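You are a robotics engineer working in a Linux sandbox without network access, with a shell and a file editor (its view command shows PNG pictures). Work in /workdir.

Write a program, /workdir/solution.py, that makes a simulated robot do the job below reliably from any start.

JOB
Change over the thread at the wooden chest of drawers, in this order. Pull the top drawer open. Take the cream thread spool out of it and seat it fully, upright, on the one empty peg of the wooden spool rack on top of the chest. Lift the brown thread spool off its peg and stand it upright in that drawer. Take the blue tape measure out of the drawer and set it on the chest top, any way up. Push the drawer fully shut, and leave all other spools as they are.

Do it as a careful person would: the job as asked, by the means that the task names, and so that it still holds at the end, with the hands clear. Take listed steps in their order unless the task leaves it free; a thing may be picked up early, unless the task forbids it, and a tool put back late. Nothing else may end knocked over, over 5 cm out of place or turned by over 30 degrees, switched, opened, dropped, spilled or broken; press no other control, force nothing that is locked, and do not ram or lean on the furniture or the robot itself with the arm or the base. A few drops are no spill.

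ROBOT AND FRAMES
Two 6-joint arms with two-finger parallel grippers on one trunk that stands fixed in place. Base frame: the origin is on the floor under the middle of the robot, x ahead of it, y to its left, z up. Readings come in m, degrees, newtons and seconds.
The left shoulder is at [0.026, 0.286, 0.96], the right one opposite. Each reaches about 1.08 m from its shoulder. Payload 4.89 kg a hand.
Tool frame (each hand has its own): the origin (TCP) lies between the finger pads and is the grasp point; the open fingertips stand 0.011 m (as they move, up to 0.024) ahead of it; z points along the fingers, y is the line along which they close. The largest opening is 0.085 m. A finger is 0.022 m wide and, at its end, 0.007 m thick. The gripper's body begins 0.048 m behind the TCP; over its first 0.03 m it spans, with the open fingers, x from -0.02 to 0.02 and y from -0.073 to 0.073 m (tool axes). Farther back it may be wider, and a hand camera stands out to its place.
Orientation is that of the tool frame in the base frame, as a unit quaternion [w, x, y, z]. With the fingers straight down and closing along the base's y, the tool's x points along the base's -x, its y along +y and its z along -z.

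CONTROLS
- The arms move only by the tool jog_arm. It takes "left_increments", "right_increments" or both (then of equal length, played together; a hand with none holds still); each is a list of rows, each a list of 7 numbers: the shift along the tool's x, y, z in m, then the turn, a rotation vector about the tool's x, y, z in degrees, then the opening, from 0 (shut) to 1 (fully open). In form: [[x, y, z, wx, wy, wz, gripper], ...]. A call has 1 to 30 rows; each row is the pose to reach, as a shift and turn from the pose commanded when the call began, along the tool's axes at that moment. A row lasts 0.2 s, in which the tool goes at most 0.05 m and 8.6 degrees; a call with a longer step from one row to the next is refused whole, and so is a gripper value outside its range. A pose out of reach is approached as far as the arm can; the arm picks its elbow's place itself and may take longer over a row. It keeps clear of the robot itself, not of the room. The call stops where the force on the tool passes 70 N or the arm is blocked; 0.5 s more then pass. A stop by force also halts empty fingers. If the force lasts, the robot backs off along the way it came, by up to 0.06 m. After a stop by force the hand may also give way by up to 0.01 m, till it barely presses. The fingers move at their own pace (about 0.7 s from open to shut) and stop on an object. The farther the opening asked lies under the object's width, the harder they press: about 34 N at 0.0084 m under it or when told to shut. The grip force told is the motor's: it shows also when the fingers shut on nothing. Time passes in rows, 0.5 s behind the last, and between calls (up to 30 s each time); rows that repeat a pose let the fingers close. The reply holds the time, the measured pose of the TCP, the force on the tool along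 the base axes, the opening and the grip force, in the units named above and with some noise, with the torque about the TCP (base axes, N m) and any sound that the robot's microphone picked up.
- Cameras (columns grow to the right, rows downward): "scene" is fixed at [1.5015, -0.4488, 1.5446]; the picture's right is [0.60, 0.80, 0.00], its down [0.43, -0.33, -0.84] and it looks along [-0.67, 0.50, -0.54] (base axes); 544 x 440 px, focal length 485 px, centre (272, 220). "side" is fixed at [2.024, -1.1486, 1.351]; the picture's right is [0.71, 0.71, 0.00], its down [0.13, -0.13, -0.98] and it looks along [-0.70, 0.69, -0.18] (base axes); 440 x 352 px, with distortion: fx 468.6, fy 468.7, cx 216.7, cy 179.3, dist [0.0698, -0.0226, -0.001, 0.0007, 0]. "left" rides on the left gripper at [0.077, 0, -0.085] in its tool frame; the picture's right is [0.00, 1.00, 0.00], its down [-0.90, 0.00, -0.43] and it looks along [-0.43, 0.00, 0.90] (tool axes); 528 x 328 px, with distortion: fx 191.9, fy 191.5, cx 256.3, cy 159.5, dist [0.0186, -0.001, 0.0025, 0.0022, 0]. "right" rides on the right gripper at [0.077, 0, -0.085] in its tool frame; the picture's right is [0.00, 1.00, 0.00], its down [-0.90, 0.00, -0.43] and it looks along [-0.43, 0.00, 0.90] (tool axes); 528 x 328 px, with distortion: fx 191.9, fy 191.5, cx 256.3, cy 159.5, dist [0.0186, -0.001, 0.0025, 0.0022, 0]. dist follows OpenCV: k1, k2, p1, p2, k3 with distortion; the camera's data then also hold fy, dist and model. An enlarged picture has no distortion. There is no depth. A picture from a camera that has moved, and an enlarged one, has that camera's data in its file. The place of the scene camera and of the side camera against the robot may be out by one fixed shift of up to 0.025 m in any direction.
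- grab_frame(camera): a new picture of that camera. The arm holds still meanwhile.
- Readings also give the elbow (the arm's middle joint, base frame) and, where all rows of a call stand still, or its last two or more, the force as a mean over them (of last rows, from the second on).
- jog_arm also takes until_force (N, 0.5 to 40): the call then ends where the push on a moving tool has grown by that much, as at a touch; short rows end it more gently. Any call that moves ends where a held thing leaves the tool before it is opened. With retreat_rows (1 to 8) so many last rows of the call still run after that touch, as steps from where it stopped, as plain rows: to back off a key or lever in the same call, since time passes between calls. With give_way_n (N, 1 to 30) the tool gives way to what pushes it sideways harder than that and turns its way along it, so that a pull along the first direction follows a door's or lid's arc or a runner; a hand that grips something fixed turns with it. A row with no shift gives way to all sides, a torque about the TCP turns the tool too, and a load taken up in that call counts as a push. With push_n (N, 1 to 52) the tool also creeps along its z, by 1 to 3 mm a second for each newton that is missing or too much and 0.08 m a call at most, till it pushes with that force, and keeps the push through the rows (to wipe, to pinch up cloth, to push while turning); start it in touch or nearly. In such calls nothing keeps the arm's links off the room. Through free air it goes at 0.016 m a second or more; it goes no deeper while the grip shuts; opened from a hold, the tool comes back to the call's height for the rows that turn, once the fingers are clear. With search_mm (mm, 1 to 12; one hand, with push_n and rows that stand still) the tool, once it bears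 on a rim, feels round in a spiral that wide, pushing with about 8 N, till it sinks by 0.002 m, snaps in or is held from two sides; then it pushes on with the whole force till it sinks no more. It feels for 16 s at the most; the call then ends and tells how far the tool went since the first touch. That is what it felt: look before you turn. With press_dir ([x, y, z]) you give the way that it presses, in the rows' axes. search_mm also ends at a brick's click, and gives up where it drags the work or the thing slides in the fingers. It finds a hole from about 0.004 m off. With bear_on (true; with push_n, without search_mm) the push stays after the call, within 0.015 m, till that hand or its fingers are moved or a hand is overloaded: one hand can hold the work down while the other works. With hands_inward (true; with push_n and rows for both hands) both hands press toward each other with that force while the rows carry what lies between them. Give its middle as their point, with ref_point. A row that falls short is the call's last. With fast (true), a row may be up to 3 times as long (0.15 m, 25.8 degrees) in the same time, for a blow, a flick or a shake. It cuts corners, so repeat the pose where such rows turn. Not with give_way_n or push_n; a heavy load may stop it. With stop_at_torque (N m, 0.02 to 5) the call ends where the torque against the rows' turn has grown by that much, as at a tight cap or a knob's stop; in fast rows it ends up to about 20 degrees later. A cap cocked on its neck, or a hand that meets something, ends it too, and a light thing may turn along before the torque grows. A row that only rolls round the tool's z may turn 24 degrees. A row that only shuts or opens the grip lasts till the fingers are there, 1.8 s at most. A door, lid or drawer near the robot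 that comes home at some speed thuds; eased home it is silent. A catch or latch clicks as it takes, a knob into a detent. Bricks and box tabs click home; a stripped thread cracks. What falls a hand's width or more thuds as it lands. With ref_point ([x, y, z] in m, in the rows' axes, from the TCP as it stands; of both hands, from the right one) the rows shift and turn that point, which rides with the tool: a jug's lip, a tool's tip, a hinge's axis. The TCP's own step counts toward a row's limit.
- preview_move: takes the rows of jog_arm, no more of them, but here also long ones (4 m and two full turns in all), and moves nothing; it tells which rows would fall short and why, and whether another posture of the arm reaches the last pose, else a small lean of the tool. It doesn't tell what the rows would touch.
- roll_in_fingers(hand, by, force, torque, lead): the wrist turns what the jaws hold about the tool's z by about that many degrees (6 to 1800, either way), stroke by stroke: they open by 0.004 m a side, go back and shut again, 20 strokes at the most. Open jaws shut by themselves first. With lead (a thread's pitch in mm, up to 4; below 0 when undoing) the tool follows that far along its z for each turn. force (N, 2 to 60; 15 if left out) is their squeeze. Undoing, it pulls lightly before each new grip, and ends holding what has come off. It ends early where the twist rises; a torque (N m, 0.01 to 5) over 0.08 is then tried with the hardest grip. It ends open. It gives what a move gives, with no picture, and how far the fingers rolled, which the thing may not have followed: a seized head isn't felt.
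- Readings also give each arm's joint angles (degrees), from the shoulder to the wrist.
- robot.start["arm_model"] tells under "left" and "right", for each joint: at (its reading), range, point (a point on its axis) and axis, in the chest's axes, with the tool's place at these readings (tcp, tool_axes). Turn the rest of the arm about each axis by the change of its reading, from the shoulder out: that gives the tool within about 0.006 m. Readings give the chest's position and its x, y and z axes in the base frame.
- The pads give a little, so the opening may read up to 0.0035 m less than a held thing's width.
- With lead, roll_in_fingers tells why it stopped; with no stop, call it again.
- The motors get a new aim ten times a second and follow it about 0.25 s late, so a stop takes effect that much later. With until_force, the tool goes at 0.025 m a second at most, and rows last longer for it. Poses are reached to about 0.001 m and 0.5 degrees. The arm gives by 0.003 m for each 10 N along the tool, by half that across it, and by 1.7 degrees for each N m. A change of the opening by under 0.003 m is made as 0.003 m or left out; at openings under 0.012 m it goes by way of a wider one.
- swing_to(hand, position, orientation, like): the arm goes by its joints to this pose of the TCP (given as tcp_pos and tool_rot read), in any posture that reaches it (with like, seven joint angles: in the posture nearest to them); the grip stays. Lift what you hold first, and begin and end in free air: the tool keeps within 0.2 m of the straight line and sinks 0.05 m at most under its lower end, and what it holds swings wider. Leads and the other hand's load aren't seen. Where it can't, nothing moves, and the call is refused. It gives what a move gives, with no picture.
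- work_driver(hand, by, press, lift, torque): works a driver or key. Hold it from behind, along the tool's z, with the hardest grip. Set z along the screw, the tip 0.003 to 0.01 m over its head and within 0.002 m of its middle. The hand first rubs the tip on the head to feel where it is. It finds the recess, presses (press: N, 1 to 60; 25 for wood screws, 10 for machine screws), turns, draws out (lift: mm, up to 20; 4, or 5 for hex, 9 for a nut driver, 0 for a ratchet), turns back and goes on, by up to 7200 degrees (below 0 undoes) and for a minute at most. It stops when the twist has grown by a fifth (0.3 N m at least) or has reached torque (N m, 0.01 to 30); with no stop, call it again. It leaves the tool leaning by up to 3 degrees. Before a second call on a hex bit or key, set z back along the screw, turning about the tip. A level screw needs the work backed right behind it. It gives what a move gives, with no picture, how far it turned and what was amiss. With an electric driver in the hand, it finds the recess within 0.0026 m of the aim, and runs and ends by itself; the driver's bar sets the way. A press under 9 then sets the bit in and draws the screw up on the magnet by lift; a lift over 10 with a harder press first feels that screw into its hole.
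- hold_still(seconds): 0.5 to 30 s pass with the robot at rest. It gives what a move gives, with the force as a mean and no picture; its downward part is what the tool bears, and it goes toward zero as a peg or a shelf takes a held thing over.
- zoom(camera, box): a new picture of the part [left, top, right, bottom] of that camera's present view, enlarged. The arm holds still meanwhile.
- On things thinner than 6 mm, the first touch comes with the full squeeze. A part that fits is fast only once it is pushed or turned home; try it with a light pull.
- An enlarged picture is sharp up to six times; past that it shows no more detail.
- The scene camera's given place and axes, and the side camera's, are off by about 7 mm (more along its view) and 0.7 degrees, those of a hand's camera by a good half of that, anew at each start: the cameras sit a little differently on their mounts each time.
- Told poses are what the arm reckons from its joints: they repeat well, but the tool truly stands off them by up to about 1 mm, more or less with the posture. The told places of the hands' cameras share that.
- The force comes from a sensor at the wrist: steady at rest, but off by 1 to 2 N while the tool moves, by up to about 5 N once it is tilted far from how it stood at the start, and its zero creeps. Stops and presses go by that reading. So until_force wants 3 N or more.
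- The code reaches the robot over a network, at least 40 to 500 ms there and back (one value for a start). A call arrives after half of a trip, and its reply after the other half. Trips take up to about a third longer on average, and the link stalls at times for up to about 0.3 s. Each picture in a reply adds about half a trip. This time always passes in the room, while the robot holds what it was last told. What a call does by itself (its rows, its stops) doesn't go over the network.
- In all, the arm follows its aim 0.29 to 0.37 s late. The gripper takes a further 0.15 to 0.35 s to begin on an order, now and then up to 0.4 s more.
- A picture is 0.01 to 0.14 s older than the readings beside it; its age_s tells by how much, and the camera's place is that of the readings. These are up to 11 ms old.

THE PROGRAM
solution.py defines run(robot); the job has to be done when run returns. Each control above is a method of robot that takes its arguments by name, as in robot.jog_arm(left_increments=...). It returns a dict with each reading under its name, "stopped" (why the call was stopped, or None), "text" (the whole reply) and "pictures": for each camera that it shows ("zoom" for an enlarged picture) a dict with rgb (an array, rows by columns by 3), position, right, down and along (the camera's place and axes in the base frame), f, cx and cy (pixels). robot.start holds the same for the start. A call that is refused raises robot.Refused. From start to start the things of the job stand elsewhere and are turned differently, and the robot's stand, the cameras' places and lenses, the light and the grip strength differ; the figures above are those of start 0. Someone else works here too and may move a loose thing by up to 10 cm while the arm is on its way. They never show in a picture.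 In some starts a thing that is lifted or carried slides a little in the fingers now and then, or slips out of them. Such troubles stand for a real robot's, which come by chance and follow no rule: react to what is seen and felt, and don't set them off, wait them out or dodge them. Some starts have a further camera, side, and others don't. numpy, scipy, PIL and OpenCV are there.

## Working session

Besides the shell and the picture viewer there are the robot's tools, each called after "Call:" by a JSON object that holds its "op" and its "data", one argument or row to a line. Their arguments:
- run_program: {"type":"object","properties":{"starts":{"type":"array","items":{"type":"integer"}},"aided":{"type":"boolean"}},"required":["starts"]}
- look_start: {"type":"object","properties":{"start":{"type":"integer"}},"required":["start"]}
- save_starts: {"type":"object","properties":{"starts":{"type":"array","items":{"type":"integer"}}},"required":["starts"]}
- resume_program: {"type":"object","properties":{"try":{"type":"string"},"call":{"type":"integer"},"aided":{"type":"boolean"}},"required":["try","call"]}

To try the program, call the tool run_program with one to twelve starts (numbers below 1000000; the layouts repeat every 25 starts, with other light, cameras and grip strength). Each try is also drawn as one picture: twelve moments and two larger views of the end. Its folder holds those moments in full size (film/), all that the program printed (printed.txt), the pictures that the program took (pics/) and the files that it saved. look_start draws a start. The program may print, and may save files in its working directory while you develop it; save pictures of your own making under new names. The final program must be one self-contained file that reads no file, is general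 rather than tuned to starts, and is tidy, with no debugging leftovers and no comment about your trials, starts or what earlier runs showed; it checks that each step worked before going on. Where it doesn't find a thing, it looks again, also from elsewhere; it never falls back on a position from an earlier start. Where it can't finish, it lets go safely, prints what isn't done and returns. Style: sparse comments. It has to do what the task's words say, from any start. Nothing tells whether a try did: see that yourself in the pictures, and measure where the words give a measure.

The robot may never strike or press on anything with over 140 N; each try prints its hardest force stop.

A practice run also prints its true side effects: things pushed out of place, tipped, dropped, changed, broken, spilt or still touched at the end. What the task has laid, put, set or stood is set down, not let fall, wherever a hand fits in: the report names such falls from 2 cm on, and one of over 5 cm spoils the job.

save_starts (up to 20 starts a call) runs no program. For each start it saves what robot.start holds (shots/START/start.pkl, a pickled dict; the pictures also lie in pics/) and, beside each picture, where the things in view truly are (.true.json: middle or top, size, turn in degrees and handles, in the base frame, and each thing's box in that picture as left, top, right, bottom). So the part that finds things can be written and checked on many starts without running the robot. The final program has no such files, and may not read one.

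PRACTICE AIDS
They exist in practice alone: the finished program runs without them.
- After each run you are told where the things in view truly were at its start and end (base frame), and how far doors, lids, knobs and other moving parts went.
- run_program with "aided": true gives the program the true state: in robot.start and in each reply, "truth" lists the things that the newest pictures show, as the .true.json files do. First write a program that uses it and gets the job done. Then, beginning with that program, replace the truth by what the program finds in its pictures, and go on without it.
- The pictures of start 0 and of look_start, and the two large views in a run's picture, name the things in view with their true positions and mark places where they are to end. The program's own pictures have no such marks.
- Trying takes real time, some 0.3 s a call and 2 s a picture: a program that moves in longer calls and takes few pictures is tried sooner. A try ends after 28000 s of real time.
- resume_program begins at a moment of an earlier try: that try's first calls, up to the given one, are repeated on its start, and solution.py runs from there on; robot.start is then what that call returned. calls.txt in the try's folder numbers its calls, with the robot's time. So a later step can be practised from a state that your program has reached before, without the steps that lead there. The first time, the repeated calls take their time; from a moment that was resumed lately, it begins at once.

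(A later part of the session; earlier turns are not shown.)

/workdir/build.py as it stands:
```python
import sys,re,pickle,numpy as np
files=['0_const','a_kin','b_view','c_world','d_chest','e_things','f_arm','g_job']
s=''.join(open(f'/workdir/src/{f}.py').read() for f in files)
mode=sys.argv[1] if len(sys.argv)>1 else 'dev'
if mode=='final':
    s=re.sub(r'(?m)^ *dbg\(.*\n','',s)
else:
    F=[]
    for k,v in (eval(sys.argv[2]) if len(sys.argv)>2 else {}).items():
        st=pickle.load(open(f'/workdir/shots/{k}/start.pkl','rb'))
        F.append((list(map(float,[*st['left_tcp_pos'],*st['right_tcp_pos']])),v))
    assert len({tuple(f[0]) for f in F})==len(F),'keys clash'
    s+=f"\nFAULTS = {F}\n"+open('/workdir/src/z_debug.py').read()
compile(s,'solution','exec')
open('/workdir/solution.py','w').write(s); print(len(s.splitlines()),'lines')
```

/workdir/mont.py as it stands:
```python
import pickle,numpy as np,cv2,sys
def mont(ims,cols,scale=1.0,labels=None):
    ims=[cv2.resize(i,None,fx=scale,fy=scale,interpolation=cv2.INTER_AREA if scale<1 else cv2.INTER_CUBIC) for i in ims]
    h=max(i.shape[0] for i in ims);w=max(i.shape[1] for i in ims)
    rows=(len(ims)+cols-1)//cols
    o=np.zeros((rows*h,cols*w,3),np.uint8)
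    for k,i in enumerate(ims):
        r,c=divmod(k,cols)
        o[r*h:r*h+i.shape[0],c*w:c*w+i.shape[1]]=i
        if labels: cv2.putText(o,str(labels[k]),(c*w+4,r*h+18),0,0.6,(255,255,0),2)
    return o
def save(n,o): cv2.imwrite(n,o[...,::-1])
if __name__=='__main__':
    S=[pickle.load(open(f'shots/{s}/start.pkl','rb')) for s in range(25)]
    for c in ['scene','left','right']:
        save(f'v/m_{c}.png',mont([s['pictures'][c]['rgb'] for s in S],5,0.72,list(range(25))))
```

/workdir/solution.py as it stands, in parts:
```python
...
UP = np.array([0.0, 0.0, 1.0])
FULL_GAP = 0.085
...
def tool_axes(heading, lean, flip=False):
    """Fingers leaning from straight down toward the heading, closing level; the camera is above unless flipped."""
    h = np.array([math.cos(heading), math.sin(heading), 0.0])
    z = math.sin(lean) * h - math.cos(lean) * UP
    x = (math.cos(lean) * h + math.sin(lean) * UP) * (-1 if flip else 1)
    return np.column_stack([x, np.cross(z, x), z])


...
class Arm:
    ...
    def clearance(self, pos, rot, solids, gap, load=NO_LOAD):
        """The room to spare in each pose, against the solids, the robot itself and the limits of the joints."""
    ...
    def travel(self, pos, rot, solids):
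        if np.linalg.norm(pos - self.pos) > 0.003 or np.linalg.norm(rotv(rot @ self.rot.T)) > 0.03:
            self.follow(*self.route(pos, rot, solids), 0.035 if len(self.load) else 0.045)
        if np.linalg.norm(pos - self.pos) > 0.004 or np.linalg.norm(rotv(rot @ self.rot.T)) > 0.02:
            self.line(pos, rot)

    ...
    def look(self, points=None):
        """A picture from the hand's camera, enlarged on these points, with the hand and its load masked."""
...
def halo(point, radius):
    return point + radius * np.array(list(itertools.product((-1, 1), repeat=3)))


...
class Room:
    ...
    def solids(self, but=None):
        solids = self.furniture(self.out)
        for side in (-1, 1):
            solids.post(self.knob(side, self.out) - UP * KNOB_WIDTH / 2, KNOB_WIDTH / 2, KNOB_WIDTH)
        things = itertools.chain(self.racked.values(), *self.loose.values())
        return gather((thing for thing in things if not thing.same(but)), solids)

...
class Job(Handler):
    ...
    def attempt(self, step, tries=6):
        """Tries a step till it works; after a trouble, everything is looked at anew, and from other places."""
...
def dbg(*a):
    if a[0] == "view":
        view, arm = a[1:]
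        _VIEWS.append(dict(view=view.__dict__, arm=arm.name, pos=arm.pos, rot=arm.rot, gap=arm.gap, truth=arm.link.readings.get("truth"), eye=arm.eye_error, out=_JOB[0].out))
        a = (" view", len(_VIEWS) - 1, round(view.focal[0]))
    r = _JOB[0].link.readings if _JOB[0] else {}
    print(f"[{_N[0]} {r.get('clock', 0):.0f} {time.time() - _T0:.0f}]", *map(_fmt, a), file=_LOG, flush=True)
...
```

View /workdir/v/a.png

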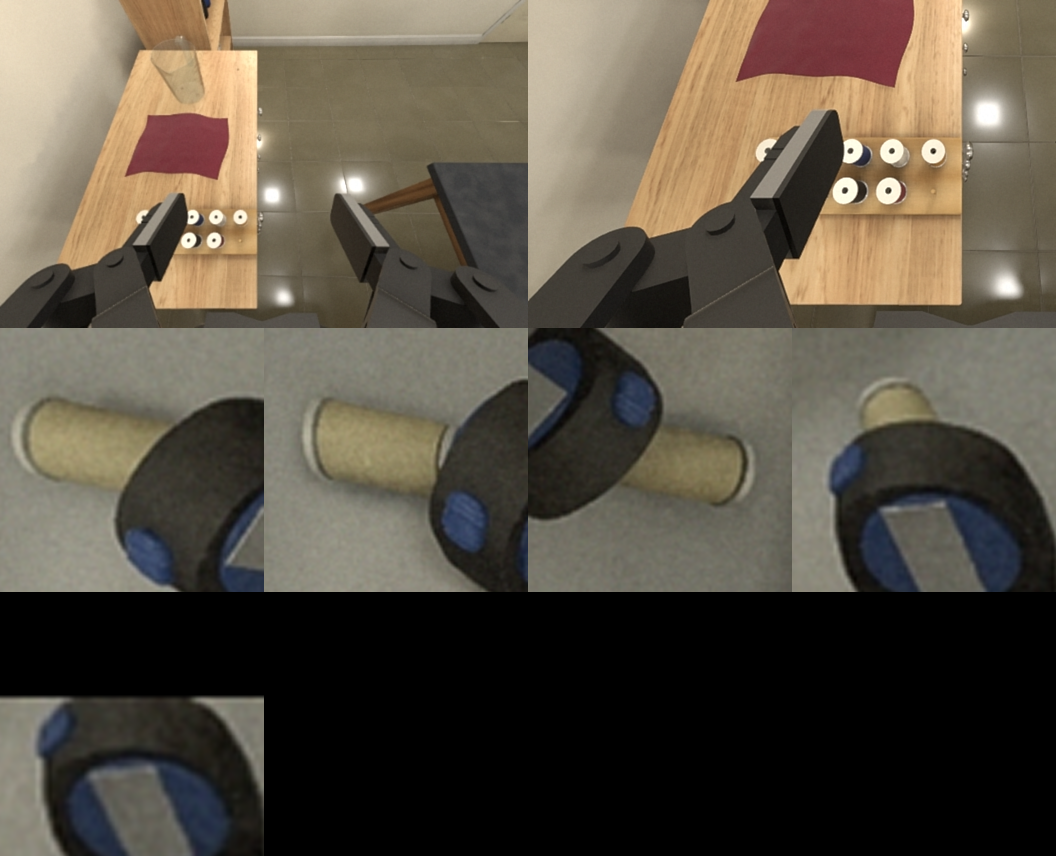

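```bash
cd /workdir && cat > x1.py <<'E'

def _run(robot):
    job = Job(robot)
    job.attempt(job.find_chest); arm = job.arm
    for peg, head, lean in ((5, 90, 65), (6, 180, 65), (9, 180, 65)):
        mid = job.peg(peg) + UP * 0.027
        best = None
        for dh in range(-40, 41, 10):
          for ln in (45, 55, 65, 75):
            rot = tool_axes(job.chest.yaw + math.radians(head + dh), math.radians(ln))
            pos = mid - 0.075 * rot[:, 2] - 0.01 * rot[:, 0]
            r = arm.clearance(pos, rot, job.solids(), FULL_GAP)[0]
            sc = ln - 0.2 * abs(dh)
            if r > 0.008 and (best is None or sc > best[0]): best = (sc, pos, rot)
        dbg("best", peg, best and best[0])
        if best is None: continue
        arm.travel(best[1], best[2], job.solids())
        arm.look(halo(mid, 0.018)); arm.look(halo(mid, 0.018)); arm.look(halo(mid, 0.045))
E
python3 build.py dev && cat x1.py >> solution.py
```

```text
1695 lines
```

Call:
{"op": "run_program", "data": {
  "starts": [1],
  "aided": true
}}

```text
start 1: the program ran to its end; ended at 58 s after 30 calls; force stops 0; side effects: none; picture: runs/017_start1/film.png
truly, at the start (base frame, m): top notions chest drawer middle [0.797, 0.051, 0.81], slid to 0.0 (shut 0.0, open 0.343); free peg top [0.904, 0.33, 0.962], turned -135.0 degrees; thread spool middle [1.019, 0.151, 0.989], turned -135.0 degrees; notions chest top top [0.845, 0.004, 0.95], turned -135.0 degrees; measuring jug middle [0.704, -0.138, 1.022], turned -135.0 degrees; fabric offcut middle [0.847, 0.012, 0.951], its own corners [[1.019, -0.011, 0.95], [0.847, 0.175, 0.952], [0.692, 0.04, 0.951], [0.864, -0.145, 0.955]], 100% lying open
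truly, at the end (base frame, m): top notions chest drawer middle [0.797, 0.051, 0.81], slid to 0.0 (shut 0.0, open 0.343); free peg top [0.904, 0.33, 0.962], turned -135.0 degrees; thread spool middle [1.019, 0.151, 0.989], turned -135.0 degrees; notions chest top top [0.845, 0.004, 0.95], turned -135.0 degrees; thread spool middle [0.982, 0.187, 0.989], turned -135.0 degrees; thread spool middle [0.945, 0.224, 0.989], turned -135.0 degrees; thread spool middle [1.015, 0.22, 0.989], turned -135.0 degrees; thread spool middle [1.051, 0.183, 0.989], turned -135.0 degrees; spool rack middle [0.962, 0.24, 0.975], turned -135.0 degrees; thread spool middle [0.978, 0.257, 0.989], turned -135.0 degrees; thread spool middle [0.909, 0.261, 0.989], turned -135.0 degrees; thread spool middle [0.941, 0.293, 0.989], turned -135.0 degrees; fabric offcut middle [0.847, 0.012, 0.951], its own corners [[1.019, -0.011, 0.95], [0.847, 0.175, 0.952], [0.692, 0.04, 0.951], [0.864, -0.145, 0.955]], 100% lying open; thread spool middle [0.872, 0.298, 0.989], turned -135.0 degrees; measuring jug middle [0.704, -0.138, 1.022], turned -135.0 degrees
truly, parts that move: top notions chest drawer slides from 0 (shut) to 343 (open) mm: 0 at the start, 0 to 0 on the way, 0 at the end; second notions chest drawer slides from 0 (shut) to 343 (open) mm: 0 at the start, 0 to 0 on the way, 0 at the end
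```

```bash
cd /workdir && ls && wc -l src/* && cat build.py && cat lib.py && cat ed.py
```

```text
build.py
e1.py
e2.py
ed.py
lg.sh
lib.py
mont.py
old
pics
runs
shots
solution.py
src
start0
summ.py
t1.py
t10.py
t11.py
t12.py
t13.py
t14.py
t15.py
t16.py
t17.py
t18.py
t19.py
t2.py
t20.py
t21.py
t22.py
t23.py
t24.py
t25.py
t26.py
t27.py
t28.py
t29.py
t3.py
t30.py
t31.py
t32.py
t33.py
t34.py
t35.py
t36.py
t37.py
t38.py
t39.py
t4.py
t40.py
t5.py
t6.py
t7.py
t8.py
t9.py
v
x1.py
   42 src/0_const.py
  102 src/a_kin.py
   63 src/b_view.py
   71 src/c_world.py
  221 src/d_chest.py
  294 src/e_things.py
  196 src/f_arm.py
  647 src/g_job.py
   57 src/z_debug.py
 1693 total
import sys,re,pickle,numpy as np
files=['0_const','a_kin','b_view','c_world','d_chest','e_things','f_arm','g_job']
s=''.join(open(f'/workdir/src/{f}.py').read() for f in files)
mode=sys.argv[1] if len(sys.argv)>1 else 'dev'
if mode=='final':
    s=re.sub(r'(?m)^ *dbg\(.*\n','',s)
else:
    F=[]
    for k,v in (eval(sys.argv[2]) if len(sys.argv)>2 else {}).items():
        st=pickle.load(open(f'/workdir/shots/{k}/start.pkl','rb'))
        F.append((list(map(float,[*st['left_tcp_pos'],*st['right_tcp_pos']])),v))
    assert len({tuple(f[0]) for f in F})==len(F),'keys clash'
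    s+=f"\nFAULTS = {F}\n"+open('/workdir/src/z_debug.py').read()
compile(s,'solution','exec')
open('/workdir/solution.py','w').write(s); print(len(s.splitlines()),'lines')
import glob,pickle,json,time
for _f in ('0_const','a_kin','b_view','c_world','d_chest','e_things','f_arm','g_job'):
    try: _s=open(f'/workdir/src/{_f}.py').read()
    except FileNotFoundError: continue
    exec(compile(_s,_f,'exec'))
def dbg(*a): pass
from mont import mont,save
np.set_printoptions(precision=4,suppress=True,linewidth=200)
def truth(s):
    T={}
    for f in glob.glob(f'/workdir/shots/{s}/pics/*.true.json'):
        for t in json.load(open(f))['things']: T[t['name']]=t
    return T
def true_chest(s):
    t=truth(s%25)['notions chest top']; return Frame(*t['top'][:2],math.radians(t['yaw']))
def start(s): return pickle.load(open(f'/workdir/shots/{s}/start.pkl','rb'))
STARTS=sorted(int(d.split('/')[-1]) for d in glob.glob('/workdir/shots/*'))
def wrap(a): return (a+math.pi)%(2*math.pi)-math.pi

def views(run):
    out=[]
    for d in pickle.load(open(f'/workdir/runs/{run}/views.pkl','rb')):
        v=View.__new__(View); v.tint=np.array([1,.97,.88]); v.corrected=d['eye'] is not None; v.__dict__.update(d['view']); v.info=d; out.append(v)
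    return out
class Stub:
    def __init__(s,st): s.start=st
def fake_job(s,out=0.0):
    j=Job(Stub(start(s))); j.chest=true_chest(s); j.rack=Frame(*j.chest.at(-.25,-.085,0)[:2],j.chest.yaw)
    j.racked={k:Thing(j.peg(k)) for k in range(1,10)}; j.out=out; j.arm=j.arms[0]; j.free_peg=0; j.brown_peg=9
    return j
import glob
def _find(a):
    fs=[p for p in sorted(glob.glob('/workdir/src/*.py')) if a in open(p).read() and 'z_debug' not in p]
    assert len(fs)==1,(fs,a); return fs[0]
def sub(a,b,n=1):
    p=_find(a); s=open(p).read(); assert s.count(a)==n,(a,s.count(a)); open(p,'w').write(s.replace(a,b))
def between(a,b,new):
    p=_find(a); s=open(p).read(); assert s.count(a)==1,a; i=s.index(a); j=s.index(b,i); open(p,'w').write(s[:i]+new+s[j:])
```

```bash
cd /workdir && cat src/0_const.py src/a_kin.py src/b_view.py src/c_world.py
```

```text
"""Thread changeover at a chest of drawers."""
import copy
import heapq
import itertools
import math

import cv2
import numpy as np
from scipy.optimize import least_squares, minimize
from scipy.spatial.transform import Rotation, Slerp

UP = np.array([0.0, 0.0, 1.0])
FULL_GAP = 0.085
FINGER_BALLS = 84
BEAM = (0.06, 0, 0.775), (0.11, 0.55, 0.025)
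LEANS = range(-50, 70, 5)
HALF_TURNS = np.array([0, math.pi])
NO_LOAD = np.zeros((0, 4))
JOINT_WEIGHTS = np.array([1.0, 1.0, 0.8, 0.4, 0.4, 0.25])

# Sizes of the furniture and the things; the chest's own axes are u (along the front) and v (toward the back).
TOP_HALF, TOP_Z, BOARD = np.array([0.4, 0.225]), 0.95, 0.024
FRONT_V, TRAVEL, WALL = -0.214, 0.343, 0.012
KNOB_U, KNOB_V, KNOB_Z, KNOB_WIDTH = 0.201, -0.238, 0.831, 0.034
INSIDE_U, INSIDE_V, FLOOR_Z, RIM_Z = 0.3435, (-0.183, 0.171), 0.769, 0.894
SPOOL_R, SPOOL_H, REEL_H = 0.0145, 0.054, 0.043
RACK_HALF, RACK_Z, PEG_H = (0.05, 0.14), 0.962, 0.038
PEGS = np.array([(u, v, 0.0) for u in (-0.023, 0.023) for v in np.arange(-2, 3) * 0.052])
UPRIGHT, LYING = (2 * SPOOL_R, 2 * SPOOL_R, SPOOL_H), (2 * SPOOL_R, SPOOL_H, 2 * SPOOL_R)
TAPE_SIZE = (0.072, 0.032, 0.067)

# Colours, as shares of the white of a spool's end.
CREAM, BROWN = (0.75, 0.69, 0.55), (0.31, 0.19, 0.115)
WOOD = (0.81, 0.68, 0.53)


class Trouble(Exception):
    """A step did not go as it should."""


class OutOfReach(Trouble):
    """No way of holding a thing suits both its place and its goal."""


def unit(v):
    v = np.asarray(v, float)
    return v / np.maximum(np.linalg.norm(v, axis=-1, keepdims=True), 1e-12)


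def rotm(vec):
    return Rotation.from_rotvec(vec).as_matrix()


def rotv(mat):
    return Rotation.from_matrix(mat).as_rotvec()


def dot(a, b):
    return np.sum(a * b, axis=-1)


def angle_about(axis, a, b):
    return np.arctan2(dot(axis, np.cross(a, b)), dot(a, b) - dot(a, axis) * dot(b, axis))


def tool_axes(heading, lean, flip=False):
    """Fingers leaning from straight down toward the heading, closing level; the camera is above unless flipped."""
    h = np.array([math.cos(heading), math.sin(heading), 0.0])
    z = math.sin(lean) * h - math.cos(lean) * UP
    x = (math.cos(lean) * h + math.sin(lean) * UP) * (-1 if flip else 1)
    return np.column_stack([x, np.cross(z, x), z])


class Kinematics:
    """Closed-form model of one arm."""

    JOINTS = [0, 1, 3, 4, 5, 6]

    def __init__(self, model, origin):
        j = self.JOINTS
        self.q0 = np.radians(model["at"])[j]
        self.limits = np.radians(model["range"])[j]
        self.pts = np.array(model["point"])[j] + origin
        self.axes = unit(np.array(model["axis"])[j])
        self.tcp = np.array(model["tcp"]) + origin
        self.rot = np.array(model["tool_axes"]).T
        p, a = self.pts, self.axes
        centre = p[4] + a[4] * dot(self.tcp - p[4], a[4])
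        self.hand = dot(self.tcp - centre, self.rot[:, 2])
        self.offset = dot(centre - p[0], a[1])
        self.link5 = dot(centre - p[3], a[4])
        self.ahead = np.cross(a[1], UP)
        flat = lambda v: np.array([dot(v, self.ahead), v[2]])
        self.upper, self.fore = flat(p[2] - p[1]), flat(p[3] - p[2])
        self.lateral = [dot(v - p[0], a[1]) for v in p[1:4]]
        self.foot = np.array([p[0, 0], p[0, 1], p[1, 2]])

    def solve(self, pos, rot, wrist=1):
        """Joint angles, the points along the arm, and the least margin to a limit (below 0: out of reach)."""
        pos = np.atleast_2d(pos)
        rot = np.broadcast_to(rot, (len(pos), 3, 3))
        a, z = self.axes, rot[:, :, 2]
        centre = pos - self.hand * z
        d = centre - self.foot
        radius = np.maximum(np.hypot(d[:, 0], d[:, 1]), abs(self.offset) + 1e-6)
        yaw = np.arctan2(d[:, 1], d[:, 0]) - np.arcsin(self.offset / radius)
        ahead = np.stack([np.cos(yaw), np.sin(yaw), 0 * yaw], -1)
        side = np.cross(UP, ahead)
        a5 = wrist * unit(np.cross(side, z)) * np.sign(dot(np.cross(a[1], self.rot[:, 2]), a[4]))
        w1 = centre - self.link5 * a5 - self.foot
        r, h = dot(w1, ahead), w1[:, 2]
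        l1, l2 = np.linalg.norm(self.upper), np.linalg.norm(self.fore)
        cos_bend = (r * r + h * h - l1 * l1 - l2 * l2) / (2 * l1 * l2)
        bend = np.arccos(np.clip(cos_bend, -1, 1))
        lean = np.arctan2(r, h) - np.arctan2(l2 * np.sin(bend), l1 + l2 * np.cos(bend))
        lean0, fore0 = math.atan2(*self.upper), math.atan2(*self.fore)
        pitch = np.arctan2(dot(a5, ahead), a5[:, 2]) - math.atan2(dot(a[4], self.ahead), a[4][2])
        s5, s6 = dot(a[3], a[1]), dot(a[5], self.rot[:, 2])
        dq = np.stack([
            angle_about(a[0], self.ahead, ahead),
            lean - lean0,
            bend - (fore0 - lean0),
            np.sign(s5) * (pitch - (lean + bend - fore0)),
            angle_about(a5, side, z) - angle_about(a[4], a[1], self.rot[:, 2]),
            np.sign(s6) * (angle_about(z, a5, rot[:, :, 0]) - angle_about(self.rot[:, 2], a[4], self.rot[:, 0])),
        ], -1)
        middle = self.limits.mean(1)
        q = (self.q0 + dq - middle + np.pi) % (2 * np.pi) - np.pi + middle
        margin = np.minimum(q - self.limits[:, 0], self.limits[:, 1] - q).min(1)
        margin = np.minimum(margin, np.arccos(np.clip(np.abs(dot(side, z)), 0, 1)))
        margin = np.minimum(margin, bend - 0.1)
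        elbow = self.foot + l1 * (np.sin(lean)[:, None] * ahead + np.cos(lean)[:, None] * UP)
        wrist1 = self.foot + r[:, None] * ahead + h[:, None] * UP
        chain = np.stack([
            self.foot + self.lateral[0] * side, elbow + self.lateral[0] * side, elbow + self.lateral[1] * side,
            wrist1 + self.lateral[2] * side, wrist1 + self.offset * side, centre], 1)
        return q, chain, margin

    def forward(self, q):
        rot, shift = np.eye(3), 0
        for p, a, d in zip(self.pts, self.axes, (np.atleast_2d(q) - self.q0).T):
            step = rotm(np.outer(d, a))
            rot, shift = rot @ step, shift + (rot @ (p - step @ p)[..., None])[..., 0]
        return rot @ self.tcp + shift, rot @ self.rot


class View:
    """One picture with its camera."""

    def __init__(self, pic):
        self.rgb = np.asarray(pic["rgb"])
        self.origin = np.array(pic["position"], float)
        self.axes = rotm(rotv(np.column_stack([pic["right"], pic["down"], pic["along"]])))
        self.focal = np.array([pic["f"], pic.get("fy", pic["f"])], float)
        self.centre = np.array([pic["cx"], pic["cy"]], float) - 0.5
        self.dist = np.array(pic.get("dist", np.zeros(5)), float)
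        self.size = np.array(self.rgb.shape[1::-1])
        self.clear, self.tint, self.corrected = np.ones(self.rgb.shape[:2], np.uint8), np.ones(3), False

    def moved(self, shift, turn):
        """The same picture with its camera shifted and turned in its own axes."""
        view = copy.copy(self)
        view.origin, view.axes = self.origin + self.axes @ shift, self.axes @ rotm(turn)
        return view

    def hide(self, centres, radii):
        depths = (centres - self.origin) @ self.axes[:, 2]
        for px, radius, depth in zip(self.project(centres), radii, depths):
            if depth > 0.03:
                cv2.circle(self.clear, px.round().astype(int).tolist(), int(self.focal[0] * radius / depth) + 1, 0, -1)

    def warp(self, xy):
        k1, k2, p1, p2, k3 = self.dist
        x, y = xy[..., 0], xy[..., 1]
        r2 = np.minimum(x * x + y * y, 4.0)
        gain = 1 + r2 * (k1 + r2 * (k2 + r2 * k3))
        return np.stack([x * gain + 2 * p1 * x * y + p2 * (r2 + 2 * x * x),
                         y * gain + p1 * (r2 + 2 * y * y) + 2 * p2 * x * y], -1)

    def project(self, pts):
        local = (np.asarray(pts) - self.origin) @ self.axes
        return self.warp(local[..., :2] / np.maximum(local[..., 2:], 1e-3)) * self.focal + self.centre

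    def rays(self, px):
        target = (np.asarray(px, float) - self.centre) / self.focal
        xy = target
        for _ in range(6):
            xy = xy + target - self.warp(xy)
        return unit(np.concatenate([xy, np.ones_like(xy[..., :1])], -1) @ self.axes.T)

    def hit(self, px, point, normal=UP):
        ray = self.rays(px)
        return self.origin + ray * (dot(point - self.origin, normal) / dot(ray, normal))[..., None]

    def sees(self, pts, border=1):
        px = self.project(pts)
        return np.all((px >= border) & (px <= self.size - 1 - border), axis=-1)

    def shows(self, pts):
        return self.sees(pts) & (self.sample(pts, self.clear) > 0)

    def sample(self, pts, image=None):
        image = self.rgb if image is None else image
        px = np.clip(self.project(pts), -5, 5000).astype(np.float32)
        grid = px if px.ndim == 3 else px.reshape(-1, 1, 2)
        out = cv2.remap(image, grid[..., 0], grid[..., 1], cv2.INTER_LINEAR, borderMode=cv2.BORDER_REPLICATE)
        return out.reshape(px.shape[:-1] + image.shape[2:])


def tip_ahead(gap):
    return 0.024 - 0.013 * (gap / FULL_GAP) ** 2.9


def hand_balls(gap):
    """The hand as balls (x, y, z, radius) in the tool frame, the fingers first."""
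    tip, y = tip_ahead(gap), gap / 2
    fingers, rest = [], []
    for s in (-1, 1):
        for d in np.linspace(0.001, 0.036, 7):
            fingers += [(x, s * (y + t), tip - d, 0.001) for x in (-0.01, 0.01) for t in (0.001, 0.006)]
            fingers += [(x, s * (y + 0.004 + 0.48 * d), tip - d - 0.002, 0.003) for x in (-0.0045, 0.0045)]
        rest += [(x, s * (y + d), tip - 0.048, 0.0105) for x in (-0.005, 0.005) for d in (0.007, 0.021)]
        rest += [(0, s * ((y + 0.023) * (1 - t) + 0.059 * t), (tip - 0.05) * (1 - t) - 0.085 * t, 0.011)
                 for t in (0.33, 0.66, 1)]
        rest += [(x, s * (y / 2 + 0.011), tip / 2 - 0.06, 0.009) for x in (-0.01, 0.01)]
        rest += [(0, s * 0.013, -0.068, 0.021), (0, s * 0.026, -0.086, 0.021)]
        rest += [(-0.043, s * 0.009, z, 0.015) for z in (-0.092, -0.112)]
    rest += [(0.027 * math.cos(t), 0.027 * math.sin(t), -0.108, 0.012) for t in np.arange(8) * math.pi / 4]
    rest += [(0, 0, z, 0.04) for z in (-0.127, -0.15, -0.175, -0.2)]
    rest += [(0.081, 0, -0.1, 0.022), (0.052, 0, -0.115, 0.011)]
    return np.array(fingers + rest)


def arm_balls(chain, rot):
    """The links as balls: upper arm (6), forearm (9), first wrist housing (2), the other wrist housings (6)."""
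    shoulder, elbow_in, elbow_out, wrist1, wrist2, centre = np.moveaxis(chain, 1, 0)
    parts = [(shoulder, elbow_in, np.linspace(0, 1, 6), [0.075, 0.06, 0.055, 0.055, 0.06, 0.075]),
             (elbow_out, wrist1, np.linspace(0, 0.92, 9), [0.065] + [0.045] * 8),
             (wrist1, wrist2, [-0.22, 0.3], [0.048] * 2),
             (wrist2, centre, [-0.27, 0.1, 0.5, 1.0], [0.048] * 4),
             (centre, centre - rot[:, :, 2], [0.03, -0.03], [0.048, 0.042])]
    pts = [a[:, None] + np.reshape(t, (1, -1, 1)) * (b - a)[:, None] for a, b, t, _ in parts]
    return np.concatenate(pts, 1), np.concatenate([r for *_, r in parts])


def ball_gap(a, ra, b, rb):
    sq = dot(a, a)[:, :, None] + dot(b, b)[:, None] - 2 * a @ np.swapaxes(b, 1, 2)
    return (np.sqrt(np.maximum(sq, 0)) - ra[:, None] - rb).min((1, 2))


class Solids:
    """Upright boxes and cylinders that the robot has to keep clear of."""

    def __init__(self):
        self.items = []

    def box(self, centre, half, yaw=0.0, rounding=0.0):
        self.items.append((np.array(centre, float), np.array(half, float), yaw, rounding))

    def post(self, foot, radius, height):
        self.box(foot + UP * height / 2, [0, 0, height / 2], 0.0, radius)

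    def distance(self, pts, reach=0.16):
        """Signed distance of each point to the nearest solid, capped at reach."""
        x, y, z = (np.ascontiguousarray(pts[..., i], np.float32).ravel() for i in range(3))
        best = np.full(len(x), reach, np.float32)
        for centre, half, yaw, rounding in self.items:
            c, s = math.cos(yaw), math.sin(yaw)
            wide = np.array([abs(c) * half[0] + abs(s) * half[1], abs(s) * half[0] + abs(c) * half[1]]) + rounding
            near = np.flatnonzero((np.abs(z - centre[2]) < half[2] + best) & (np.abs(x - centre[0]) < wide[0] + best)
                                  & (np.abs(y - centre[1]) < wide[1] + best))
            dx, dy = x[near] - centre[0], y[near] - centre[1]
            a, b = np.abs(c * dx + s * dy) - half[0], np.abs(c * dy - s * dx) - half[1]
            flat = np.hypot(np.maximum(a, 0), np.maximum(b, 0)) + np.minimum(np.maximum(a, b), 0) - rounding
            tall = np.abs(z[near] - centre[2]) - half[2]
            d = np.hypot(np.maximum(flat, 0), np.maximum(tall, 0)) + np.minimum(np.maximum(flat, tall), 0)
            best[near] = np.minimum(best[near], d)
        return best.reshape(pts.shape[:-1])
```

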